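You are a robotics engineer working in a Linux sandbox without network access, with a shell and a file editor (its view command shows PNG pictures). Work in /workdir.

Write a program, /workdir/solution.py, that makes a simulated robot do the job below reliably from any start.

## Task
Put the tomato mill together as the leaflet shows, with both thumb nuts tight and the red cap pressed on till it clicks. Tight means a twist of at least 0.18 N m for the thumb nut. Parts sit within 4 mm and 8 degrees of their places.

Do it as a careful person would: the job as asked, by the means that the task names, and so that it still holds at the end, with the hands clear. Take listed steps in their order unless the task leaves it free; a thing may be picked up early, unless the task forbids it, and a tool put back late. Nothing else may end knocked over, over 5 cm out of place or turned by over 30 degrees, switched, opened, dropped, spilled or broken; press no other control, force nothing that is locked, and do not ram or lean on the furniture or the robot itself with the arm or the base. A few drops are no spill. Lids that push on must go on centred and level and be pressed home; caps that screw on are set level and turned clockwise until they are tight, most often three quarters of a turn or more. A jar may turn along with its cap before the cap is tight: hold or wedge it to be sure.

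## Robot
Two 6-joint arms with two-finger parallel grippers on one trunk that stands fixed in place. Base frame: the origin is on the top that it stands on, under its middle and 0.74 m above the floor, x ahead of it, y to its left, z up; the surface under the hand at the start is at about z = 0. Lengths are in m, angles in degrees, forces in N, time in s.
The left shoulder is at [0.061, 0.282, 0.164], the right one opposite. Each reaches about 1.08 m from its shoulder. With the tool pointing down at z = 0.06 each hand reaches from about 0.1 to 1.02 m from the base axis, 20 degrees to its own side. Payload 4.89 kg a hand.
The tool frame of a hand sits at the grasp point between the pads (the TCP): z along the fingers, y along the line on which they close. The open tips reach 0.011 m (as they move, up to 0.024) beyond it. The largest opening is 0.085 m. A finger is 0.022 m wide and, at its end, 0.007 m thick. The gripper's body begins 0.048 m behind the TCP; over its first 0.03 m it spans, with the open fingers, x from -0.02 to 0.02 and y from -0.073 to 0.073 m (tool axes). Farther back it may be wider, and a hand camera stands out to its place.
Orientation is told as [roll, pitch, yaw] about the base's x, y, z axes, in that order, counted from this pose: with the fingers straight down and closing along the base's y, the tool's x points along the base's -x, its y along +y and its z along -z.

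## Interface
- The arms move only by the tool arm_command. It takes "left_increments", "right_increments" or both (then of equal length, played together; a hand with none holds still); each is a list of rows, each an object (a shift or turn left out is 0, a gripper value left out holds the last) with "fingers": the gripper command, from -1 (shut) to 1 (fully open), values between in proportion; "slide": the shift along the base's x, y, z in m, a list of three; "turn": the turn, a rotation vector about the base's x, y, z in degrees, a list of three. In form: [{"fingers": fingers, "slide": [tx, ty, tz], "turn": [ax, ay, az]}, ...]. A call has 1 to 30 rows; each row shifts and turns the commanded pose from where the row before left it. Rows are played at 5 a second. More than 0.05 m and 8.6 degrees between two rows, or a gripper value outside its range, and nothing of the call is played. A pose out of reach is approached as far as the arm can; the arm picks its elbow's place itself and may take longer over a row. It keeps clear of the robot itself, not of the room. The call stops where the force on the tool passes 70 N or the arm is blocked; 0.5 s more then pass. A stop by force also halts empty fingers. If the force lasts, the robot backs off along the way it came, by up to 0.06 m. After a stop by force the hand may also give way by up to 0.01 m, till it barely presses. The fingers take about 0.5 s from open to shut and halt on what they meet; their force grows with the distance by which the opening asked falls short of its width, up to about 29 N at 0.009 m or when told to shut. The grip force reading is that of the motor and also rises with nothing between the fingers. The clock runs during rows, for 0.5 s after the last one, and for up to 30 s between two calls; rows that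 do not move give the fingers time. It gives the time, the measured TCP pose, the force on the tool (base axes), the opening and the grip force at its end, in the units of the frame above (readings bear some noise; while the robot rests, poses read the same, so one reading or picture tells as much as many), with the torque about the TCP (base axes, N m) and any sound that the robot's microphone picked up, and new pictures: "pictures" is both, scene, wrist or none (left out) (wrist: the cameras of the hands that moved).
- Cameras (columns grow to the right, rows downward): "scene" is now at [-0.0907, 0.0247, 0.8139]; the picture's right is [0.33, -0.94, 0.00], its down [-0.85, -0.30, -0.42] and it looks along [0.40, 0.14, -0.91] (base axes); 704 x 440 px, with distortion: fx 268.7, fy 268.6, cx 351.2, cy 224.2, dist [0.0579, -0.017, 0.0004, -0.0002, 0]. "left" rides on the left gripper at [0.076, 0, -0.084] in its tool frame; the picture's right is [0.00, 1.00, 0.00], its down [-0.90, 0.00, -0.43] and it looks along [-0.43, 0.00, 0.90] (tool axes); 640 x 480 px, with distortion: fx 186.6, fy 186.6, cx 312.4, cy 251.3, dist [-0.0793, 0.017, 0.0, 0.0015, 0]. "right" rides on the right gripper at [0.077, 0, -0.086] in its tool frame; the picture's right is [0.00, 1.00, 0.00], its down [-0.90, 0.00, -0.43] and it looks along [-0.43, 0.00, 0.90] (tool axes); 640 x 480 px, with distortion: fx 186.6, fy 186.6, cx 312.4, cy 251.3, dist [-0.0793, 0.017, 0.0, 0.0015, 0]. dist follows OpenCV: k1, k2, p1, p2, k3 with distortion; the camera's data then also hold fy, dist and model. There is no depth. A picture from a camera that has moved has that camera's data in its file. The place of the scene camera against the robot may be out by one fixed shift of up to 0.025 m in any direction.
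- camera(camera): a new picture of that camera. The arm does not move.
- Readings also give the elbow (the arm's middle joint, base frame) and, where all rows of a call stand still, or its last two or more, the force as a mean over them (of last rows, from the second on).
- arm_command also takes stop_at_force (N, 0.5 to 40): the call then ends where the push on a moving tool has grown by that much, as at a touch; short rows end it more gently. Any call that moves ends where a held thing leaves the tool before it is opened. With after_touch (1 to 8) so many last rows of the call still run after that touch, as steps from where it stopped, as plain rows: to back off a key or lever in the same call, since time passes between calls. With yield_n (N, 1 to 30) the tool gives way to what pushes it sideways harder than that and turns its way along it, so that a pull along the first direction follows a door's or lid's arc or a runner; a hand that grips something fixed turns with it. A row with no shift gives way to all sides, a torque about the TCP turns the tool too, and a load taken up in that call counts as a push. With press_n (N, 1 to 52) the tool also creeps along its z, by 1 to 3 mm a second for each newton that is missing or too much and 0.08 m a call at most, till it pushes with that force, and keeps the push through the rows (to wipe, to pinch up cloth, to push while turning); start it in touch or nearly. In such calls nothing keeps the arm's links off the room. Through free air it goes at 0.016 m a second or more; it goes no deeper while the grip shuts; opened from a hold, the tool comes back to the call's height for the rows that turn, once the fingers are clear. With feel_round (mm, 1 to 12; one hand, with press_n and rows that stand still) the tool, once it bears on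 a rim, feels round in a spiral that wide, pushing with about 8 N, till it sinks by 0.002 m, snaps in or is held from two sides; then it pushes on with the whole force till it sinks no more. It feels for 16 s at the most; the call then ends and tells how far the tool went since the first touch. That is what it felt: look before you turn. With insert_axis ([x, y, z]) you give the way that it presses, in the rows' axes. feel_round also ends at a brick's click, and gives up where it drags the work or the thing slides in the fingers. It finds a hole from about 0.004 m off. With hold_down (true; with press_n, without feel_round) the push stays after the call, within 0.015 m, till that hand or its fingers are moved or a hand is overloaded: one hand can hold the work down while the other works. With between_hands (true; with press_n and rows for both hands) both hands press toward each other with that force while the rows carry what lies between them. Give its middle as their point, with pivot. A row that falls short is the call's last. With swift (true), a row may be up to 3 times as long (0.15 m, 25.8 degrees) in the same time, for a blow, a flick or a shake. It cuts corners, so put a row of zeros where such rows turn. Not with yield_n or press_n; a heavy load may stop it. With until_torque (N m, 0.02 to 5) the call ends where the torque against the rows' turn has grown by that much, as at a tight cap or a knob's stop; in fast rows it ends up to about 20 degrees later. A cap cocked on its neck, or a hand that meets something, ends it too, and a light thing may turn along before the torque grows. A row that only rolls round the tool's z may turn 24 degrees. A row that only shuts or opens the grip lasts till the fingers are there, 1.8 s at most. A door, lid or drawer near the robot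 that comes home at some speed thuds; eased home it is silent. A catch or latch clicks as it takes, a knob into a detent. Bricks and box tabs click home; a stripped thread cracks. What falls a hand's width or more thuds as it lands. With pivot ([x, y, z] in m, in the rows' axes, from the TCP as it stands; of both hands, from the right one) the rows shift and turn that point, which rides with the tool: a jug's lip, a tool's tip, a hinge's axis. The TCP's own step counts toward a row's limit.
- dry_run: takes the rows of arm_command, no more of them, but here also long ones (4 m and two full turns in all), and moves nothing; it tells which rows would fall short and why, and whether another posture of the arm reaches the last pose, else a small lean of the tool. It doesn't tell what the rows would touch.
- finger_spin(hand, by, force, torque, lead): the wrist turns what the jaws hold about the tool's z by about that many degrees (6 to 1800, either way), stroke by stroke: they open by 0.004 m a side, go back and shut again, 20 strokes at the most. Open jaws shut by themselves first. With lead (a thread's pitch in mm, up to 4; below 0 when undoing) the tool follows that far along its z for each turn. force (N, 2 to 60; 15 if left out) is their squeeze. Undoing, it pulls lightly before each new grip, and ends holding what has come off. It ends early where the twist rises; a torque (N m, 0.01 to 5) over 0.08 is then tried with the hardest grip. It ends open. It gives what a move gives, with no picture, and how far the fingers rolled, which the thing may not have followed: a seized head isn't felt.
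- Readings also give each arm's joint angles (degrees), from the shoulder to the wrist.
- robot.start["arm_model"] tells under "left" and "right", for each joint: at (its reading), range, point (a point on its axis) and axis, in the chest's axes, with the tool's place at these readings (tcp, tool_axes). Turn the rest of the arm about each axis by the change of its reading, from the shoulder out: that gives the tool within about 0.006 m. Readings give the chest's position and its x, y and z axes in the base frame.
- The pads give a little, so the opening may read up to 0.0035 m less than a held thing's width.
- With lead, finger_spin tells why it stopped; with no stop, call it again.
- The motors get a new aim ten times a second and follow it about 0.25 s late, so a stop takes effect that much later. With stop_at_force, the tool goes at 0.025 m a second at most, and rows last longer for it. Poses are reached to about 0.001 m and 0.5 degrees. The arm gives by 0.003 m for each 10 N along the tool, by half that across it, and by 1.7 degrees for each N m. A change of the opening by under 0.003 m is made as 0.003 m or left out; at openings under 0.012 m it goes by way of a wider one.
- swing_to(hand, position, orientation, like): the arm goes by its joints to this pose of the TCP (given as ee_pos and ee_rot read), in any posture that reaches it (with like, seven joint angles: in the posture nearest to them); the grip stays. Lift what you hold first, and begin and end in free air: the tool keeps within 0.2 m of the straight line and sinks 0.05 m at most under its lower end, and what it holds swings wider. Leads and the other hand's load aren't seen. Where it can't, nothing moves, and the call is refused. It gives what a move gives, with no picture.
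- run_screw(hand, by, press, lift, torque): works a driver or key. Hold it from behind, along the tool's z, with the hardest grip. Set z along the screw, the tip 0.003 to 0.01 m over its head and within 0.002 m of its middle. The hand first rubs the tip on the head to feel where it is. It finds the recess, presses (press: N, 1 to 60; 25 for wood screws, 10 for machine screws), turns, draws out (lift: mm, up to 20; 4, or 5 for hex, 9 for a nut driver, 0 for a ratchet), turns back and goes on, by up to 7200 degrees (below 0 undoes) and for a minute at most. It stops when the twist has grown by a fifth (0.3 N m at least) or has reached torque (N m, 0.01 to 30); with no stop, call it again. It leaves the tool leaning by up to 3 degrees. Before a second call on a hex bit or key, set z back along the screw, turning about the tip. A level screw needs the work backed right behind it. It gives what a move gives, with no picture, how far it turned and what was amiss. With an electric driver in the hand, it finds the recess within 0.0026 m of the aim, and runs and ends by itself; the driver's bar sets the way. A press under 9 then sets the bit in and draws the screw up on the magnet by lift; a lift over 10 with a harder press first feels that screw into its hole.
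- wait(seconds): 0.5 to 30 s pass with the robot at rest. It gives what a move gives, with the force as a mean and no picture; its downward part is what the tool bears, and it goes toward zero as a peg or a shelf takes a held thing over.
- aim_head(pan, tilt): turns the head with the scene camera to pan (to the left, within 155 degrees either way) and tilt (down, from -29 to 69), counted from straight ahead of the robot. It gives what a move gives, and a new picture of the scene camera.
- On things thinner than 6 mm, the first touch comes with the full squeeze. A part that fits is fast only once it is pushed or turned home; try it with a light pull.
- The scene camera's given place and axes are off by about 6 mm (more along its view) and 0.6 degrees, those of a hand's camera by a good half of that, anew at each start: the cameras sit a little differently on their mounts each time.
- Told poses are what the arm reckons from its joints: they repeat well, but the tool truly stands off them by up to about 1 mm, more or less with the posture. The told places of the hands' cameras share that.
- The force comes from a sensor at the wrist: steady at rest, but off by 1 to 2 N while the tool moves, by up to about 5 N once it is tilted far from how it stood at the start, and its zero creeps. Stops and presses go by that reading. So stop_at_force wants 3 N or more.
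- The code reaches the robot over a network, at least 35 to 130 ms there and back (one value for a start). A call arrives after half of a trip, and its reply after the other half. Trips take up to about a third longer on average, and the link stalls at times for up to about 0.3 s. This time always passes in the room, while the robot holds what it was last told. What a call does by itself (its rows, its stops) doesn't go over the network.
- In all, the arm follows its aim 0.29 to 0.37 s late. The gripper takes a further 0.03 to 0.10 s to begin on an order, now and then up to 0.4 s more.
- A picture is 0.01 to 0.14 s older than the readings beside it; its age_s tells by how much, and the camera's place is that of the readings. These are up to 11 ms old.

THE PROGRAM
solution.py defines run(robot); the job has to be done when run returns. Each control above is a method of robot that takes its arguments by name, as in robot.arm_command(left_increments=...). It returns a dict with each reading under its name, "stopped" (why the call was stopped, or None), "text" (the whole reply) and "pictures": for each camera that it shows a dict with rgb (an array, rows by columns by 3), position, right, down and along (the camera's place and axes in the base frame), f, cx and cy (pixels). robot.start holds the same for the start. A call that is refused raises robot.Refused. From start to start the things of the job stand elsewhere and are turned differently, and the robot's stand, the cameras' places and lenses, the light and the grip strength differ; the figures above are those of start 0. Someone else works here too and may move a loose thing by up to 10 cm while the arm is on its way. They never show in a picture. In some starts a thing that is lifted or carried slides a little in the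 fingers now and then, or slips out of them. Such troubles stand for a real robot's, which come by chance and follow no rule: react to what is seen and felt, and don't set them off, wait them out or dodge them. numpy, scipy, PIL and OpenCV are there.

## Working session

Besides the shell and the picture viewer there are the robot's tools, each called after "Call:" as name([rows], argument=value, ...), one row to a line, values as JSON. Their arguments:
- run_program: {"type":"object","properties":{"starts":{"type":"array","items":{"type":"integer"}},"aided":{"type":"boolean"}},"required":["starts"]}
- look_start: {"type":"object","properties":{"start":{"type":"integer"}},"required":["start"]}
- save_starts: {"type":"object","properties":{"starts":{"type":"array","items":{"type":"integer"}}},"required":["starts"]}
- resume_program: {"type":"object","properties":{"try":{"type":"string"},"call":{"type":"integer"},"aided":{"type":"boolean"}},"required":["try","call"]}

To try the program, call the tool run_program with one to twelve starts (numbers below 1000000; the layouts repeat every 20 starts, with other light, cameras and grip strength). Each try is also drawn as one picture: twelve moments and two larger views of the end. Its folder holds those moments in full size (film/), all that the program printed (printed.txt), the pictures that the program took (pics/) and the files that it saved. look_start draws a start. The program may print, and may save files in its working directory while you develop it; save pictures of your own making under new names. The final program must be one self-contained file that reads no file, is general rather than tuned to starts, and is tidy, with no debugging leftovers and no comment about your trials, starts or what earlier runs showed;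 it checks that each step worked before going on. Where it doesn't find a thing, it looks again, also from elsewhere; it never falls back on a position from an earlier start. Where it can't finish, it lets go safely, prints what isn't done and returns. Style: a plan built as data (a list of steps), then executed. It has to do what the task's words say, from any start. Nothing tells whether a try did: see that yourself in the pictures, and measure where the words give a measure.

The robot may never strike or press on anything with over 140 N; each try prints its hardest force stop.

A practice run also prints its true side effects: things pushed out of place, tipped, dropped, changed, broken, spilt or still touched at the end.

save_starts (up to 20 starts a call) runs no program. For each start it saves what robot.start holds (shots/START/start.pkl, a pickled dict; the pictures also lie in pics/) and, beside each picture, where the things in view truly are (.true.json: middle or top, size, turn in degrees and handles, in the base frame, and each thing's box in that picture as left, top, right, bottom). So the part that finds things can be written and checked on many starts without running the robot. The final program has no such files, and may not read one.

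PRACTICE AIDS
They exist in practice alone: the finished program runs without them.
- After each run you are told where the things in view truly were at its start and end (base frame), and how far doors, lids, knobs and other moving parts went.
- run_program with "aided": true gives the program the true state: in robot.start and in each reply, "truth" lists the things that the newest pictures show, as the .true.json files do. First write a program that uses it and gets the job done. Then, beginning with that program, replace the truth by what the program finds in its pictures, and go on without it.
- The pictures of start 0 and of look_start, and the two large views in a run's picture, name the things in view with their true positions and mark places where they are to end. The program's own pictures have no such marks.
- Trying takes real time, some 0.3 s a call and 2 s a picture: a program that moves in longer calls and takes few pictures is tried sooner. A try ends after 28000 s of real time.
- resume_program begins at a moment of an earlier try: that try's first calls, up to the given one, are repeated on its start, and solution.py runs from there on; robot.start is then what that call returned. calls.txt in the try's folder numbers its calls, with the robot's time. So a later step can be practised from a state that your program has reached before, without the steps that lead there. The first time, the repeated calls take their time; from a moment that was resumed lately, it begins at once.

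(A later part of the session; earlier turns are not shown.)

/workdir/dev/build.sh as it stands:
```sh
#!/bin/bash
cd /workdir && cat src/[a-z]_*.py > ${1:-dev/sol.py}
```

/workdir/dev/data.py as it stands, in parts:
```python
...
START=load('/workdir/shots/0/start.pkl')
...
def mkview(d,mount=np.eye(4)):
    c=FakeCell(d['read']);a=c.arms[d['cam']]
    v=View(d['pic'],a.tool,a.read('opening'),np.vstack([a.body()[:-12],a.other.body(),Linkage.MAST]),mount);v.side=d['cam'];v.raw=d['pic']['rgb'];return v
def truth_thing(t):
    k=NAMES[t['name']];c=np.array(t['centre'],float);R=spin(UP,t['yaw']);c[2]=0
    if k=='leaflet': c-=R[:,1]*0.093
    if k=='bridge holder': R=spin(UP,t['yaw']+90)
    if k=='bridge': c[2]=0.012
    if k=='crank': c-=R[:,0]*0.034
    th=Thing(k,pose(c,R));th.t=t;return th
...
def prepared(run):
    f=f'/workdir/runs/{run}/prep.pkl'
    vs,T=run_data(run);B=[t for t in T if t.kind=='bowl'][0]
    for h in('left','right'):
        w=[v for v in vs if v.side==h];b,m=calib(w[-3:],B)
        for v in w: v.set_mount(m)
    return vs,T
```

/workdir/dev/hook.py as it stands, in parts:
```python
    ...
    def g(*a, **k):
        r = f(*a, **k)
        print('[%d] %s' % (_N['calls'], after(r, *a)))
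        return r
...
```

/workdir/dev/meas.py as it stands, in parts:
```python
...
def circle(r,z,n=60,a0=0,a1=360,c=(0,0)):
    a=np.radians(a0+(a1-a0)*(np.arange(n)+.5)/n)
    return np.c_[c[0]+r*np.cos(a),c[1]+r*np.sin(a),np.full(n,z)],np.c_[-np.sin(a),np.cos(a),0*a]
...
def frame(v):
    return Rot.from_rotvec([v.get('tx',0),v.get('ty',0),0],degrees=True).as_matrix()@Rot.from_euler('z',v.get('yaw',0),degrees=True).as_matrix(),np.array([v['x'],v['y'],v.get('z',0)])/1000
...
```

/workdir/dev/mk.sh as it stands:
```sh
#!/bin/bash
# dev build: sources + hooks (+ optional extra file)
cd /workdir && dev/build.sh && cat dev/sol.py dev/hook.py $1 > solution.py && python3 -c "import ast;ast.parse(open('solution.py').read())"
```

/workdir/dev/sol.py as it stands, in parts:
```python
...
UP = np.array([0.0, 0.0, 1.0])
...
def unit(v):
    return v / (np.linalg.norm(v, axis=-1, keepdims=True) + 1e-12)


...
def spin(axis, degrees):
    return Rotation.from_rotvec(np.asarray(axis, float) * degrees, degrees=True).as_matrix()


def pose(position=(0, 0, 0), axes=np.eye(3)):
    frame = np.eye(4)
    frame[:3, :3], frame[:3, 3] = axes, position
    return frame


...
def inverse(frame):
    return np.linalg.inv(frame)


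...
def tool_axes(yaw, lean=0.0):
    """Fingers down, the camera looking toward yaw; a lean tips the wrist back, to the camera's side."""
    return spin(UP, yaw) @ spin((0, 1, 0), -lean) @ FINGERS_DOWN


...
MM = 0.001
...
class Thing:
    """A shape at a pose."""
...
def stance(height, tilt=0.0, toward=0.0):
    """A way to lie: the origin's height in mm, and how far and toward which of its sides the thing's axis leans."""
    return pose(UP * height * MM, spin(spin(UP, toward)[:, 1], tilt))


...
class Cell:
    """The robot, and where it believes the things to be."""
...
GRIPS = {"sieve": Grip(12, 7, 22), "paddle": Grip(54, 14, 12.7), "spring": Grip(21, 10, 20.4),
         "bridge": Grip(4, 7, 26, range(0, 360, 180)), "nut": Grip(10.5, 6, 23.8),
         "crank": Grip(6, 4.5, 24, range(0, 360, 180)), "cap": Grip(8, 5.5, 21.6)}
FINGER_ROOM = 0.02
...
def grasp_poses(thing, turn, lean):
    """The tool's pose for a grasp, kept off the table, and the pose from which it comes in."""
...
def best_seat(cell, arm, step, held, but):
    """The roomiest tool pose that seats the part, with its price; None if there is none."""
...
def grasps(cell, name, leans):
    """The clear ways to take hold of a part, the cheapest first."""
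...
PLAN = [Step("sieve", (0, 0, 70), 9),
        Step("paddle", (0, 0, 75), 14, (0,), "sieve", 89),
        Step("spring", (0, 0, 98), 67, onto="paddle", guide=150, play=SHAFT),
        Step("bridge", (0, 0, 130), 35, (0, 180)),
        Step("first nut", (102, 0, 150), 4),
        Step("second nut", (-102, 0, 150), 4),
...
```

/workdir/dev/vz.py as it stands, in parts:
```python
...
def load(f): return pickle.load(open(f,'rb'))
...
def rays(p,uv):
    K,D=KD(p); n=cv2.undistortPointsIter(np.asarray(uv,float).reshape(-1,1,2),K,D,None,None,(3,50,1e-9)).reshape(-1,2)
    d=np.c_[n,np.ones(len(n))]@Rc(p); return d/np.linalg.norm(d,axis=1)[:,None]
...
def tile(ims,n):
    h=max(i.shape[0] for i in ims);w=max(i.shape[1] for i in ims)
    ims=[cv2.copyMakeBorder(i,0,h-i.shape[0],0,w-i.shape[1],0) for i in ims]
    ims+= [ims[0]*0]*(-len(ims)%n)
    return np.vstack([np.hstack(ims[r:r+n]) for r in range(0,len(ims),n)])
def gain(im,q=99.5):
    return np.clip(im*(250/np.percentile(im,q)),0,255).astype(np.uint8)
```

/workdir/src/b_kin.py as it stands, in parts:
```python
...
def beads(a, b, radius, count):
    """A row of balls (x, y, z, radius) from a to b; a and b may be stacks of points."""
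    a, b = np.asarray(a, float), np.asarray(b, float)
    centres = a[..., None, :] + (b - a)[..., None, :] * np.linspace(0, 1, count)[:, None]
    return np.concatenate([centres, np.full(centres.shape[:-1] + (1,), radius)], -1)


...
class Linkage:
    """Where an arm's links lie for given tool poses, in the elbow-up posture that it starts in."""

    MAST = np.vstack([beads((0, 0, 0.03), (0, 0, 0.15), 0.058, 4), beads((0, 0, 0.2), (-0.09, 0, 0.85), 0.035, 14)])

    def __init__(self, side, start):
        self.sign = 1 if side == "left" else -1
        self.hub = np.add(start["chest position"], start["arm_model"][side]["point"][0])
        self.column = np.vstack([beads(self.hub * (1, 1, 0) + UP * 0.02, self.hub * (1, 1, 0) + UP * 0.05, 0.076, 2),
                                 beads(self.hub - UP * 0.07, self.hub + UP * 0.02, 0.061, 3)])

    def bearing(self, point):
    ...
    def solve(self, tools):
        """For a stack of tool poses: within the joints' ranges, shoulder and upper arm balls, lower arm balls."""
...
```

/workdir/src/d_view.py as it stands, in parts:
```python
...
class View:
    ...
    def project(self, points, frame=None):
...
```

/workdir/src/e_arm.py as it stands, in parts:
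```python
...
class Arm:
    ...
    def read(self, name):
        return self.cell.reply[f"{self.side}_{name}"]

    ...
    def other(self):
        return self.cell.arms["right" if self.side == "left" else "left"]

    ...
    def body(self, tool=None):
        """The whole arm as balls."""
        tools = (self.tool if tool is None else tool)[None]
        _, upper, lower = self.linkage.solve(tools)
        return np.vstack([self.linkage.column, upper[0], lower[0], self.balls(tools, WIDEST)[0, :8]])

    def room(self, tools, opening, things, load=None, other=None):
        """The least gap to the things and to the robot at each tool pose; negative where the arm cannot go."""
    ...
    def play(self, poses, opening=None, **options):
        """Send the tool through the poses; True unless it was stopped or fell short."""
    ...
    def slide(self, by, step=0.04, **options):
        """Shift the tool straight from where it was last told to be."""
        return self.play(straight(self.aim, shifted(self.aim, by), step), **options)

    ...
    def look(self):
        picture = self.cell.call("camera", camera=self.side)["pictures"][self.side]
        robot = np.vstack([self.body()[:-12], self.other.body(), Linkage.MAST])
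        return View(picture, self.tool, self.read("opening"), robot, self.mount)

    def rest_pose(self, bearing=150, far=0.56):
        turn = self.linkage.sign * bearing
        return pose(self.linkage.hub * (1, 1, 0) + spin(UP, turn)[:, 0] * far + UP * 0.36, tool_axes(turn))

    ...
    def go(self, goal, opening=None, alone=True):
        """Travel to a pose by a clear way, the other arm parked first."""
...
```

```bash
cd /workdir/dev; cat >> data.py <<'E'
class Rob:
    class Refused(Exception): pass
    def __init__(s): s.start=START
def layout(n):
    T={}
    files=glob.glob(f'/workdir/shots/{n}/pics/*.true.json')
    ts=[t for f in files for t in (lambda d:d if isinstance(d,list) else d.get('things',d))(json.load(open(f)))]
    for f in glob.glob(f'/workdir/runs/010_start{n+20}/s0*.pkl'): ts=ts+(load(f)['truth'] or [])
    for t in ts: T[(t['name'],tuple(np.round(t['centre'],2)))]=t
    things={}
    for t in T.values():
        th=truth_thing(t);name=th.kind
        if name=='nut': name='second nut' if 'first nut' in things else 'first nut'
        if name=='paddle':
            R=spin(UP,t['yaw'])@stance(0,t['tilt'],130)[:3,:3];th.frame=pose(np.array(t['centre'])-R[:,2]*.045,R)
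        things[name]=th
    c=Cell(Rob());c.things=things;return c
def state_cell(f):
    d=load(f);st=d.get('state',d);c=Cell(Rob())
    if 'read' in d: c.reply={**START,**d['read']}
    c.things={n:Thing(k,fr) for n,(k,fr,m) in st['things'].items()};c.fitted=st['fitted']
    for s,a in c.arms.items():
        e=st['arms'][s];a.aim,a.mount,a.parked=e['aim'],e['mount'],e['parked'];a.load=Thing(*e['load']) if e['load'] else None
    return c,d
E
cat > t_plan.py <<'E'
from data import *
for n in range(20):
    c=layout(n);out=[];t0=time.time()
    for step in PLAN:
        if step.name not in c.things: out.append(step.name+':?');continue
        th=c.things[step.name];g=grasps(c,step.name,(0,))
        ok=[x for x in g[:6] if best_seat(c,x.arm,step,inverse(x.tool)@th.frame,[step.name])]
        if not ok:
            h=grasps(c,step.name,(-45,-36,-27,-18,-9,9,18,27,36,45))
            out.append('%s@%s %s lean:%s'%(step.name,np.round(th.frame[:2,3],2),'noseat' if g else 'nograsp',[(x.arm.side[0],x.lean,round(x.cost,1)) for x in h[:2]]))
        c.things[step.name]=Thing(step.kind,c.things['bowl'].frame@pose(np.array(step.seat)*MM))
    print(n,'%.1fs'%(time.time()-t0),out)
E
python3 t_plan.py | sed 's/np.float64//g'; cat ../runs/008_start2/printed.txt | head -40 | cut -c1-200
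```

```text
0 1.1s ["spring@[0.23 0.43] nograsp lean:[('r', 18, (1.8)), ('l', 18, (2.0))]", "cap@[0.59 0.22] nograsp lean:[('l', 9, (1.3)), ('l', 9, (1.4))]"]
1 0.9s ["sieve@[0.25 0.41] nograsp lean:[('r', 18, (1.4)), ('r', 18, (1.5))]", "bridge@[ 0.35 -0.13] nograsp lean:[('r', -18, (4.5)), ('l', -18, (4.7))]"]
2 0.7s []
3 0.8s ["spring@[0.23 0.43] nograsp lean:[('r', 18, (1.9)), ('r', 27, (2.0))]"]
4 1.0s ["sieve@[0.22 0.4 ] nograsp lean:[('r', 18, (1.6)), ('r', 18, (1.7))]", "second nut@[ 0.07 -0.17] nograsp lean:[('r', -9, (0.6)), ('l', -9, (0.6))]"]
5 0.7s []
6 0.9s ["spring@[0.22 0.38] nograsp lean:[('r', 18, (1.3)), ('r', 18, (1.4))]", "bridge@[ 0.32 -0.13] nograsp lean:[('r', -9, (3.7)), ('l', -9, (3.9))]", "crank@[ 0.21 -0.44] nograsp lean:[('l', 27, (2.2)), ('l', 36, (2.8))]"]
7 0.7s []
8 0.7s []
9 0.8s ["cap@[0.21 0.44] nograsp lean:[('r', 27, (2.2)), ('r', 27, (2.3))]"]
10 0.8s ["bridge@[ 0.31 -0.23] nograsp lean:[('r', -9, (3.6)), ('l', -9, (3.9))]"]
11 0.8s ["crank@[0.46 0.08] nograsp lean:[('l', 18, (2.0)), ('r', 18, (2.0))]", "cap@[0.24 0.45] nograsp lean:[('l', -18, (1.7)), ('r', 18, (1.8))]"]
12 0.8s []
13 0.8s ["crank@[0.48 0.01] nograsp lean:[('l', -45, (6.7)), ('r', 45, (6.7))]"]
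14 0.8s ["crank@[ 0.08 -0.31] nograsp lean:[('l', 18, (1.9)), ('l', 27, (2.0))]"]
15 1.1s ["first nut@[ 0.42 -0.02] nograsp lean:[('l', 18, (2.6)), ('r', 18, (2.6))]"]
16 0.9s ["sieve@[0.19 0.38] nograsp lean:[('r', 18, (1.7)), ('r', 18, (1.8))]", "bridge@[ 0.32 -0.08] nograsp lean:[('l', 18, (4.6)), ('l', -18, (4.7))]"]
17 0.8s ["spring@[0.24 0.4 ] nograsp lean:[('r', 18, (1.4)), ('r', -18, (1.5))]"]
18 0.8s []
19 0.7s ["crank@[ 0.18 -0.5 ] nograsp lean:[('l', 36, (3.8)), ('r', 45, (5.5))]"]
clock: 49.0
left_ee_pos: [-0.4245, 0.7008, 0.3597]
left_ee_rot: [0.1, 0.1, 150.0]
left_wrist_force: [0.6, 0.0, 0.3]
left_moment: [0.01, 0.08, 0.01]
left_opening: 0.0851
left_finger_force: 0.1
left_joint angles: [-163.7, 7.1, 0.0, 80.6, 87.6, 90.1, -13.8]
left_elbow: [0.0122, 0.4409, 0.5858]
right_ee_pos: [0.3505, -0.0999, 0.3001]
right_ee_rot: [-0.2, -0.1, 0.1]
right_wrist_force: [0.1, 0.1, 0.2]
right_moment: [-0.01, 0.0, 0.0]
right_opening: 0.0851
right_finger_force: 0.1
right_joint angles: [29.8, -10.6, 0.0, 106.4, 95.7, 90.2, 29.8]
right_elbow: [-0.0109, -0.4531, 0.5818]
right joints allow a turn about the tool's z of: [140.0, -200.0]
chest position: [0.0001, -0.0, 0.164]
chest axes: [[1.0, 0.0, 0.0], [0.0, 1.0, 0.0], [0.0, 0.0, 1.0]]
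head pan, tilt: [-10.1, 49.9]
```

```bash
cd /workdir/dev; cat > t_mast.py <<'E'
from data import *
ims=[]
for run,i in(('010_start39',3),('010_start39',9),('010_start35',3),('010_start35',9)):
    vs,T=prepared(run);v=vs[i]
    im=np.clip(v.rgb[...,::-1]*200,0,255).astype(np.uint8).copy()
    for b in Linkage.MAST:
        if (b[:3]-v.eye)@v.frame[:3,2]>.05:
            u=v.project(b[:3]);r=np.linalg.norm(v.project(b[:3]+unit(np.cross(b[:3]-v.eye,UP))*b[3])-u);cv2.circle(im,(int(u[0]),int(u[1])),int(r),(0,255,0),1)
    ims.append(im[::-1,::-1])
cv2.imwrite('/workdir/v/a.png',tile(ims[:2],2))
E
python3 t_mast.py; cat chk.py | head -40; sed -n 40,80p ../runs/008_start2/printed.txt | cut -c1-220
```

```text
from kin import *
from vz import *
import re
from base import rpy
D=load(glob.glob('../runs/008*/dry.pkl')[0]); st=load('../shots/2/start.pkl')
L={s:Linkage(s,st) for s in('left','right')}
r=D[0][3]
T=pose(r['left_ee_pos'],rpy(*r['left_ee_rot']))[None]; ok,up,lo=L['left'].solve(T); print(ok,up[0,-4],r['left_elbow'],r['left_joint angles'])
other=np.vstack([up[0],lo[0],L['left'].column,Linkage.MAST,L['right'].column])
rows=[]
for h,pts,txt,r in D:
    m=re.search(r'row (\d): ([^;]*); short by ([\d.]+)',txt)
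    Ts=np.array(straight(pose(*pts[0]),pose(*pts[1]),0.01)); ok,up,lo=L[h].solve(Ts)
    hb=hand_balls(0.085); H=np.array([np.c_[carry(t,hb[:,:3]),hb[:,3]] for t in Ts])
    g1=gap(np.concatenate([H,lo],1),other); g2=gap(H,up); g3=gap(lo[:,-8:],up[:,:12])
    g=np.minimum(np.minimum(g1,g2),g3)
    if m and m[1]=='2':
        i=min(len(Ts)-1,max(0,int(round(len(Ts)-1-float(m[3])/0.0098))));rows.append(('FAIL',ok.all(),g.min(),'at stop %.3f %.3f %.3f'%(g1[i],g2[i],g3[i]),m[2],m[3],np.round(pts[1][0][:2],3)))
    elif m: rows.append(('FAIL1',ok.all(),g.min(),m[2],m[3],np.round(pts[1][0][:2],3)))
    else: rows.append(('ok',ok.all(),g.min()))
print('ok gaps',np.sort([round(r[2],3) for r in rows if r[0]=='ok'])[:25],sum(r[0]=='ok' and not r[1] for r in rows))
for r in sorted([r for r in rows if r[0]!='ok' and r[1]],key=lambda r:-r[2])[:16]: print(r[0],round(r[2],3),*r[3:])
ims=[gain(load(f)['pic']['rgb'][:,:,::-1]) for f in sorted(glob.glob('../runs/008*/s0*.pkl'))]
out=[]
for f,im in zip(sorted(glob.glob('../runs/008*/s0*.pkl')),ims):
    d=load(f);r=d['read'];T=pose(r['right_ee_pos'],rpy(*r['right_ee_rot']));hb=hand_balls(0.085);P=carry(T,hb[:,:3]);uv=proj(d['pic'],P);rad=hb[:,3]*d['pic']['f']/((P-d['pic']['position'])@d['pic']['along'])
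    c=uv.mean(0).astype(int);k=3.5;o=np.maximum(c-[80,85],0);a=cv2.resize(im[o[1]:o[1]+160,o[0]:o[0]+160],None,fx=k,fy=k,interpolation=cv2.INTER_CUBIC)
    for u,q in zip(uv,rad): cv2.circle(a,tuple(((u-o+.5)*k).astype(int)),int(q*k),(0,255,0),1)
    out.append(a)
cv2.imwrite('../v/a.png',tile(out,2))
print()
for h,pts,txt,r in D:
    if 'every' not in txt: continue
    Ts=np.array(straight(pose(*pts[0]),pose(*pts[1]),0.01)); ok,up,lo=L[h].solve(Ts)
    hb=hand_balls(0.085); H=np.array([np.c_[carry(t,hb[:,:3]),hb[:,3]] for t in Ts])
    g=[gap(np.concatenate([H,lo],1),o).min() for o in (other[:-23],Linkage.MAST[:4],Linkage.MAST[4:])]
    if min(g)<0.012 or not ok.all(): print(np.round(pts[1][0][:2],3),round(yaw_of(pts[1][1]@FINGERS_DOWN)),np.round(g,3),ok.all())
print([ (np.round(p[1][0][:2],2).tolist()) for h,p,t,r in D[70:110] if 'every' not in t])
```

View /workdir/v/a.png

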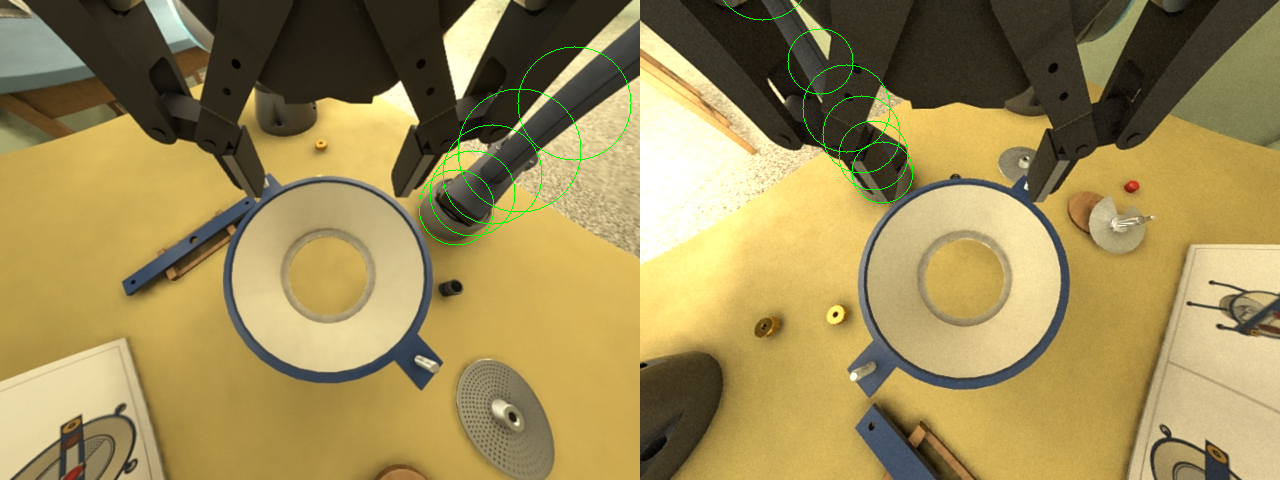

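```bash
cd /workdir; cat > dev/x_mast.py <<'E'
def run(robot):
    cell=Cell(robot)
    for arm in cell.arms.values(): arm.slide(UP*max(0.34-arm.aim[2,3],0))
    a=cell.arms['right'];a.go(pose((0.40,-0.2,0.36),tool_axes(100)))
    a.play([pose((0.25,-0.15,0.40),tool_axes(150,50))]);a.look()
    a.play([pose((0.40,-0.1,0.40),tool_axes(150,50))])
    a.play([pose((0.35,0.12,0.40),tool_axes(-170,50))]);a.look()
    a.play([pose((0.35,0.12,0.45),tool_axes(-170,80))]);a.look()
    a.play([pose((0.40,-0.1,0.40),tool_axes(150,0))])
    a.go(pose((0.40,-0.2,0.36),tool_axes(0)))
    a=cell.arms['left'];a.go(pose((0.40,0.2,0.36),tool_axes(-100)))
    a.play([pose((0.22,0.2,0.40),tool_axes(-130,50))]);a.look()
    a.play([pose((0.22,0.2,0.48),tool_axes(-130,70))]);a.look()
E
dev/mk.sh dev/x_mast.py
```

```text
(no output)
```

Call:
run_program(starts=[2], aided=true)

```text
start 2: the program ran to its end; ended at 62 s after 25 calls; force stops 0; side effects: none; picture: runs/012_start2/film.png
truly, at the start (base frame, m): sieve plate middle [0.293, 0.354, 0.01], turned 119.0 degrees; mill paddle middle [0.463, 0.356, 0.044], turned -55.0 degrees; coil spring middle [0.198, 0.109, 0.016], turned 151.0 degrees; mill bridge middle [0.299, -0.191, 0.016], turned -15.0 degrees; mill crank middle [0.52, -0.388, 0.023], turned -131.0 degrees; thumb nut middle [0.438, -0.267, 0.008], turned 69.0 degrees; thumb nut middle [0.239, -0.357, 0.008], turned -157.0 degrees; crank cap middle [0.484, 0.106, 0.009], turned 77.0 degrees; leaflet middle [0.642, -0.058, 0.133], turned -85.0 degrees; paddle holder middle [0.435, 0.205, 0.014], turned -90.0 degrees; mill bowl middle [0.34, 0.0, 0.077], turned -90.0 degrees
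truly, at the end (base frame, m): sieve plate middle [0.293, 0.354, 0.01], turned 119.0 degrees; mill paddle middle [0.463, 0.356, 0.044], turned -55.0 degrees; coil spring middle [0.198, 0.109, 0.016], turned 151.0 degrees; mill bridge middle [0.299, -0.191, 0.016], turned -15.0 degrees; mill crank middle [0.52, -0.388, 0.023], turned -131.0 degrees; thumb nut middle [0.438, -0.267, 0.008], turned 69.0 degrees; thumb nut middle [0.239, -0.357, 0.008], turned -157.0 degrees; crank cap middle [0.484, 0.106, 0.009], turned 77.0 degrees
   [12 t=26] right hand out of reach, approached as far as the arm can: row 1 (row 1: joint 3 at its end (1 is at the shoulder); short by 0.006 m and 3.0 degrees) / right joints allow a turn about the tool's z of: [330.0, -10.0]
```

```bash
cd /workdir/dev; cat > t_mast.py <<'E'
from data import *
ims=[]
for f in sorted(glob.glob('/workdir/runs/012_start2/s0*.pkl')):
    d=load(f);v=mkview(d)
    im=gain(v.raw[...,::-1]).copy()
    for z in np.arange(0,.85,.1):
        P=np.array([0,0,z])
        if (P-v.eye)@v.frame[:3,2]>.05:
            u=v.project(P);cv2.circle(im,(int(u[0]),int(u[1])),3,(0,255,0),-1)
    ims.append(im[::-1,::-1]);print(v.eye)
cv2.imwrite('/workdir/v/a.png',tile(ims[:1]+ims[2:],2))
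E
python3 t_mast.py
```

```text
[ 0.3501 -0.2073  0.3954]
[0.4641 0.1404 0.3945]
[0.4626 0.1388 0.3931]
[0.2947 0.2887 0.397 ]
[0.2899 0.2829 0.4375]
```

View /workdir/v/a.png

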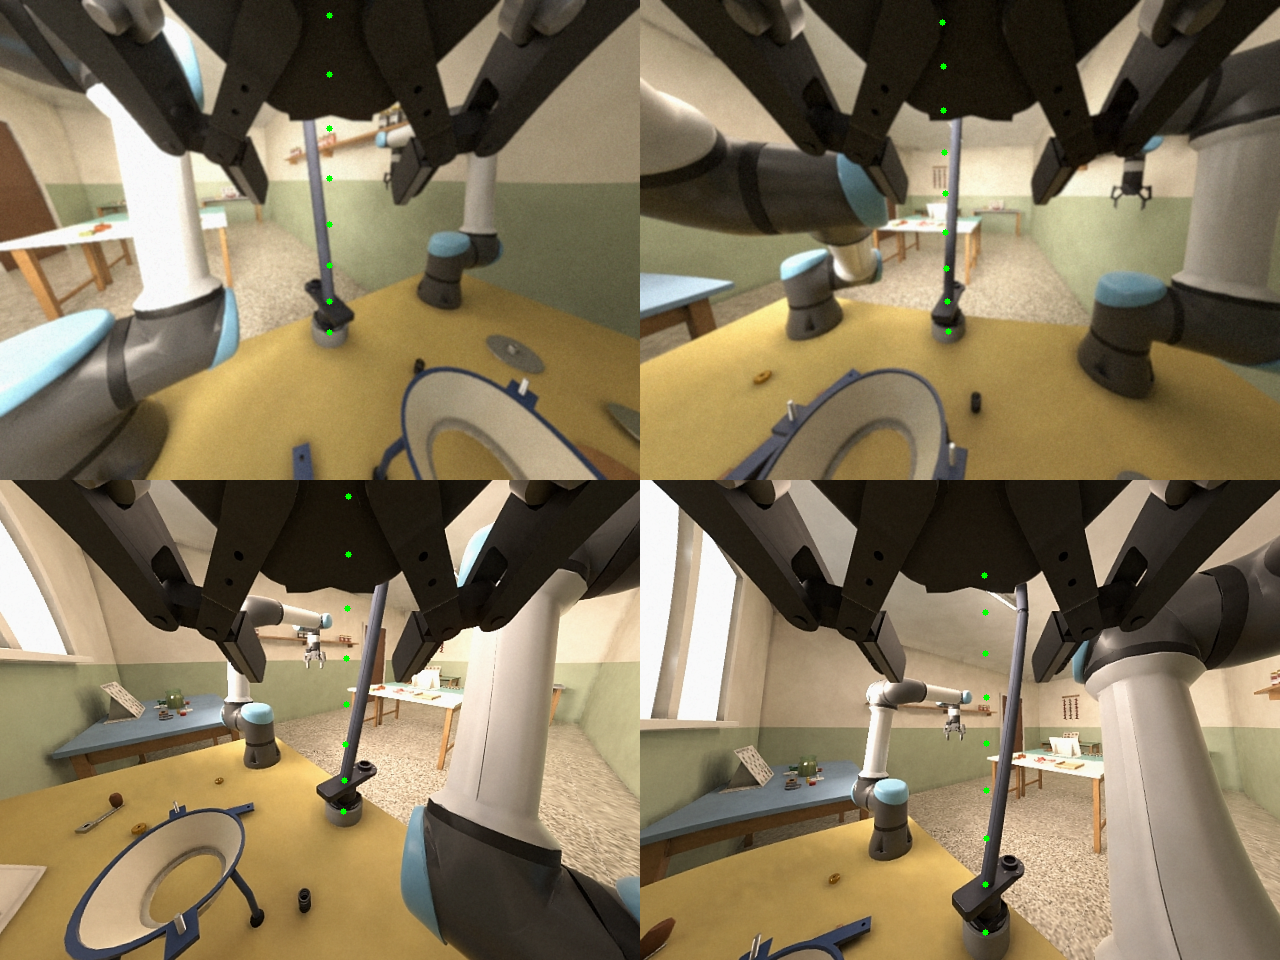

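```bash
cd /workdir/dev; python3 - <<'E'
from data import *
fs=sorted(glob.glob('/workdir/runs/012_start2/s0*.pkl'));P=[load(fs[i])['pic'] for i in(0,2,3,4)]
L=[[(327,295),(309,122)],[(948-640,300),(957-640,122)],[(346,295),(385,105)],[(349,398),(381,135)]]
N=[];D=[]
for p,l in zip(P,L):
    r=rays(p,[(639-x,479-y) for x,y in l]);n=unit(np.cross(*r));N.append(n);D.append(n@p['position'])
N=np.array(N);D=np.array(D)
for z in(.12,.3,.5,.7): print(z,np.linalg.lstsq(N[:,:2],D-N[:,2]*z,rcond=None)[:2])
def tri(obs):
    A=0;b=0
    for i,(x,y) in obs:
        r=rays(P[i],[(639-x,479-y)])[0];M=np.eye(3)-np.outer(r,r);A=A+M;b=b+M@P[i]['position']
    return np.linalg.solve(A,b)
print('front',tri([(0,(344,317)),(3,(321,424))]),'back knob',tri([(0,(313,284)),(3,(370,381))]))
print('width',np.linalg.norm(np.diff(rays(P[3],[(639-360,479-270),(639-375,479-270)]),axis=0))*np.linalg.norm(P[3]['position']-np.array([-.05,0,.38])))
E
```

```text
0.12 (array([-0.01230163,  0.00199374]), array([2.87505049e-06]))
0.3 (array([-0.0529411 ,  0.00378647]), array([5.63113798e-06]))
0.5 (array([-0.09809605,  0.00577838]), array([3.8516305e-05]))
0.7 (array([-0.14325101,  0.0077703 ]), array([0.00010279]))
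front [0.06579767 0.00157487 0.09737697] back knob [-0.08771321 -0.00170264  0.10441608]
width 0.03394765400723705
```

```bash
cd /workdir; python3 - <<'E'
s=open('/workdir/src/b_kin.py').read()
s=s.replace('''    MAST = np.vstack([beads((0, 0, 0.03), (0, 0, 0.15), 0.058, 4), beads((0, 0, 0.2), (-0.09, 0, 0.85), 0.035, 14)])''','''    MAST = np.vstack([beads((0, 0, 0.01), (0, 0, 0.04), 0.06, 2), beads((0.055, 0, 0.085), (-0.09, 0, 0.085), 0.04, 5),
                      beads((-0.012, 0, 0.12), (-0.143, 0, 0.7), 0.03, 20)])''')
open('/workdir/src/b_kin.py','w').write(s)
E
dev/build.sh; cd dev; cat > t_why.py <<'E'
from data import *
def why(c,name):
    th=c.things[name];grip=GRIPS[th.kind];out=[]
    for arm in c.arms.values():
        parked=arm.other.body(arm.other.rest_pose());best=None
        for turn in grip.turns:
            tool,above=grasp_poses(th,turn,0);st=[tool,above]
            g={'self':arm.room(st,grip.width*MM+FINGER_ROOM,[],other=parked).min()}
            for n,t in c.things.items():
                if n!=name and g['self']>-1: g[n]=arm.room(st,grip.width*MM+FINGER_ROOM,[t],other=parked).min()
            k=min(g,key=g.get)
            if best is None or g[k]>best[0]: best=(g[k],k,turn)
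        out.append('%s %.3f %s'%(arm.side,*best[:2]))
    return out
for n in range(20):
    c=layout(n)
    for step in PLAN:
        if step.name not in c.things: continue
        if not grasps(c,step.name,(0,)): print(n,step.name,np.round(c.things[step.name].frame[:2,3],2),why(c,step.name))
        c.things[step.name]=Thing(step.kind,c.things['bowl'].frame@pose(np.array(step.seat)*MM))
E
python3 t_why.py
```

```text
0 cap [0.59 0.22] ['left -0.000 leaflet', 'right -0.024 leaflet']
1 bridge [ 0.35 -0.13] ['left -0.002 bowl', 'right -0.002 bowl']
6 bridge [ 0.32 -0.13] ['left 0.001 bowl', 'right 0.001 bowl']
6 crank [ 0.21 -0.44] ['left 0.001 self', 'right -1.000 self']
10 bridge [ 0.31 -0.23] ['left -0.003 bowl', 'right -0.003 bowl']
11 crank [0.46 0.08] ['left 0.002 bowl', 'right 0.002 bowl']
13 crank [0.48 0.01] ['left -0.012 bowl', 'right -0.012 bowl']
14 crank [ 0.08 -0.31] ['left -0.017 self', 'right -1.000 self']
15 first nut [ 0.42 -0.02] ['left -0.004 bowl', 'right -0.004 bowl']
16 bridge [ 0.32 -0.08] ['left -0.005 bowl', 'right -0.005 bowl']
19 crank [ 0.18 -0.5 ] ['left -1.000 self', 'right -1.000 self']
```

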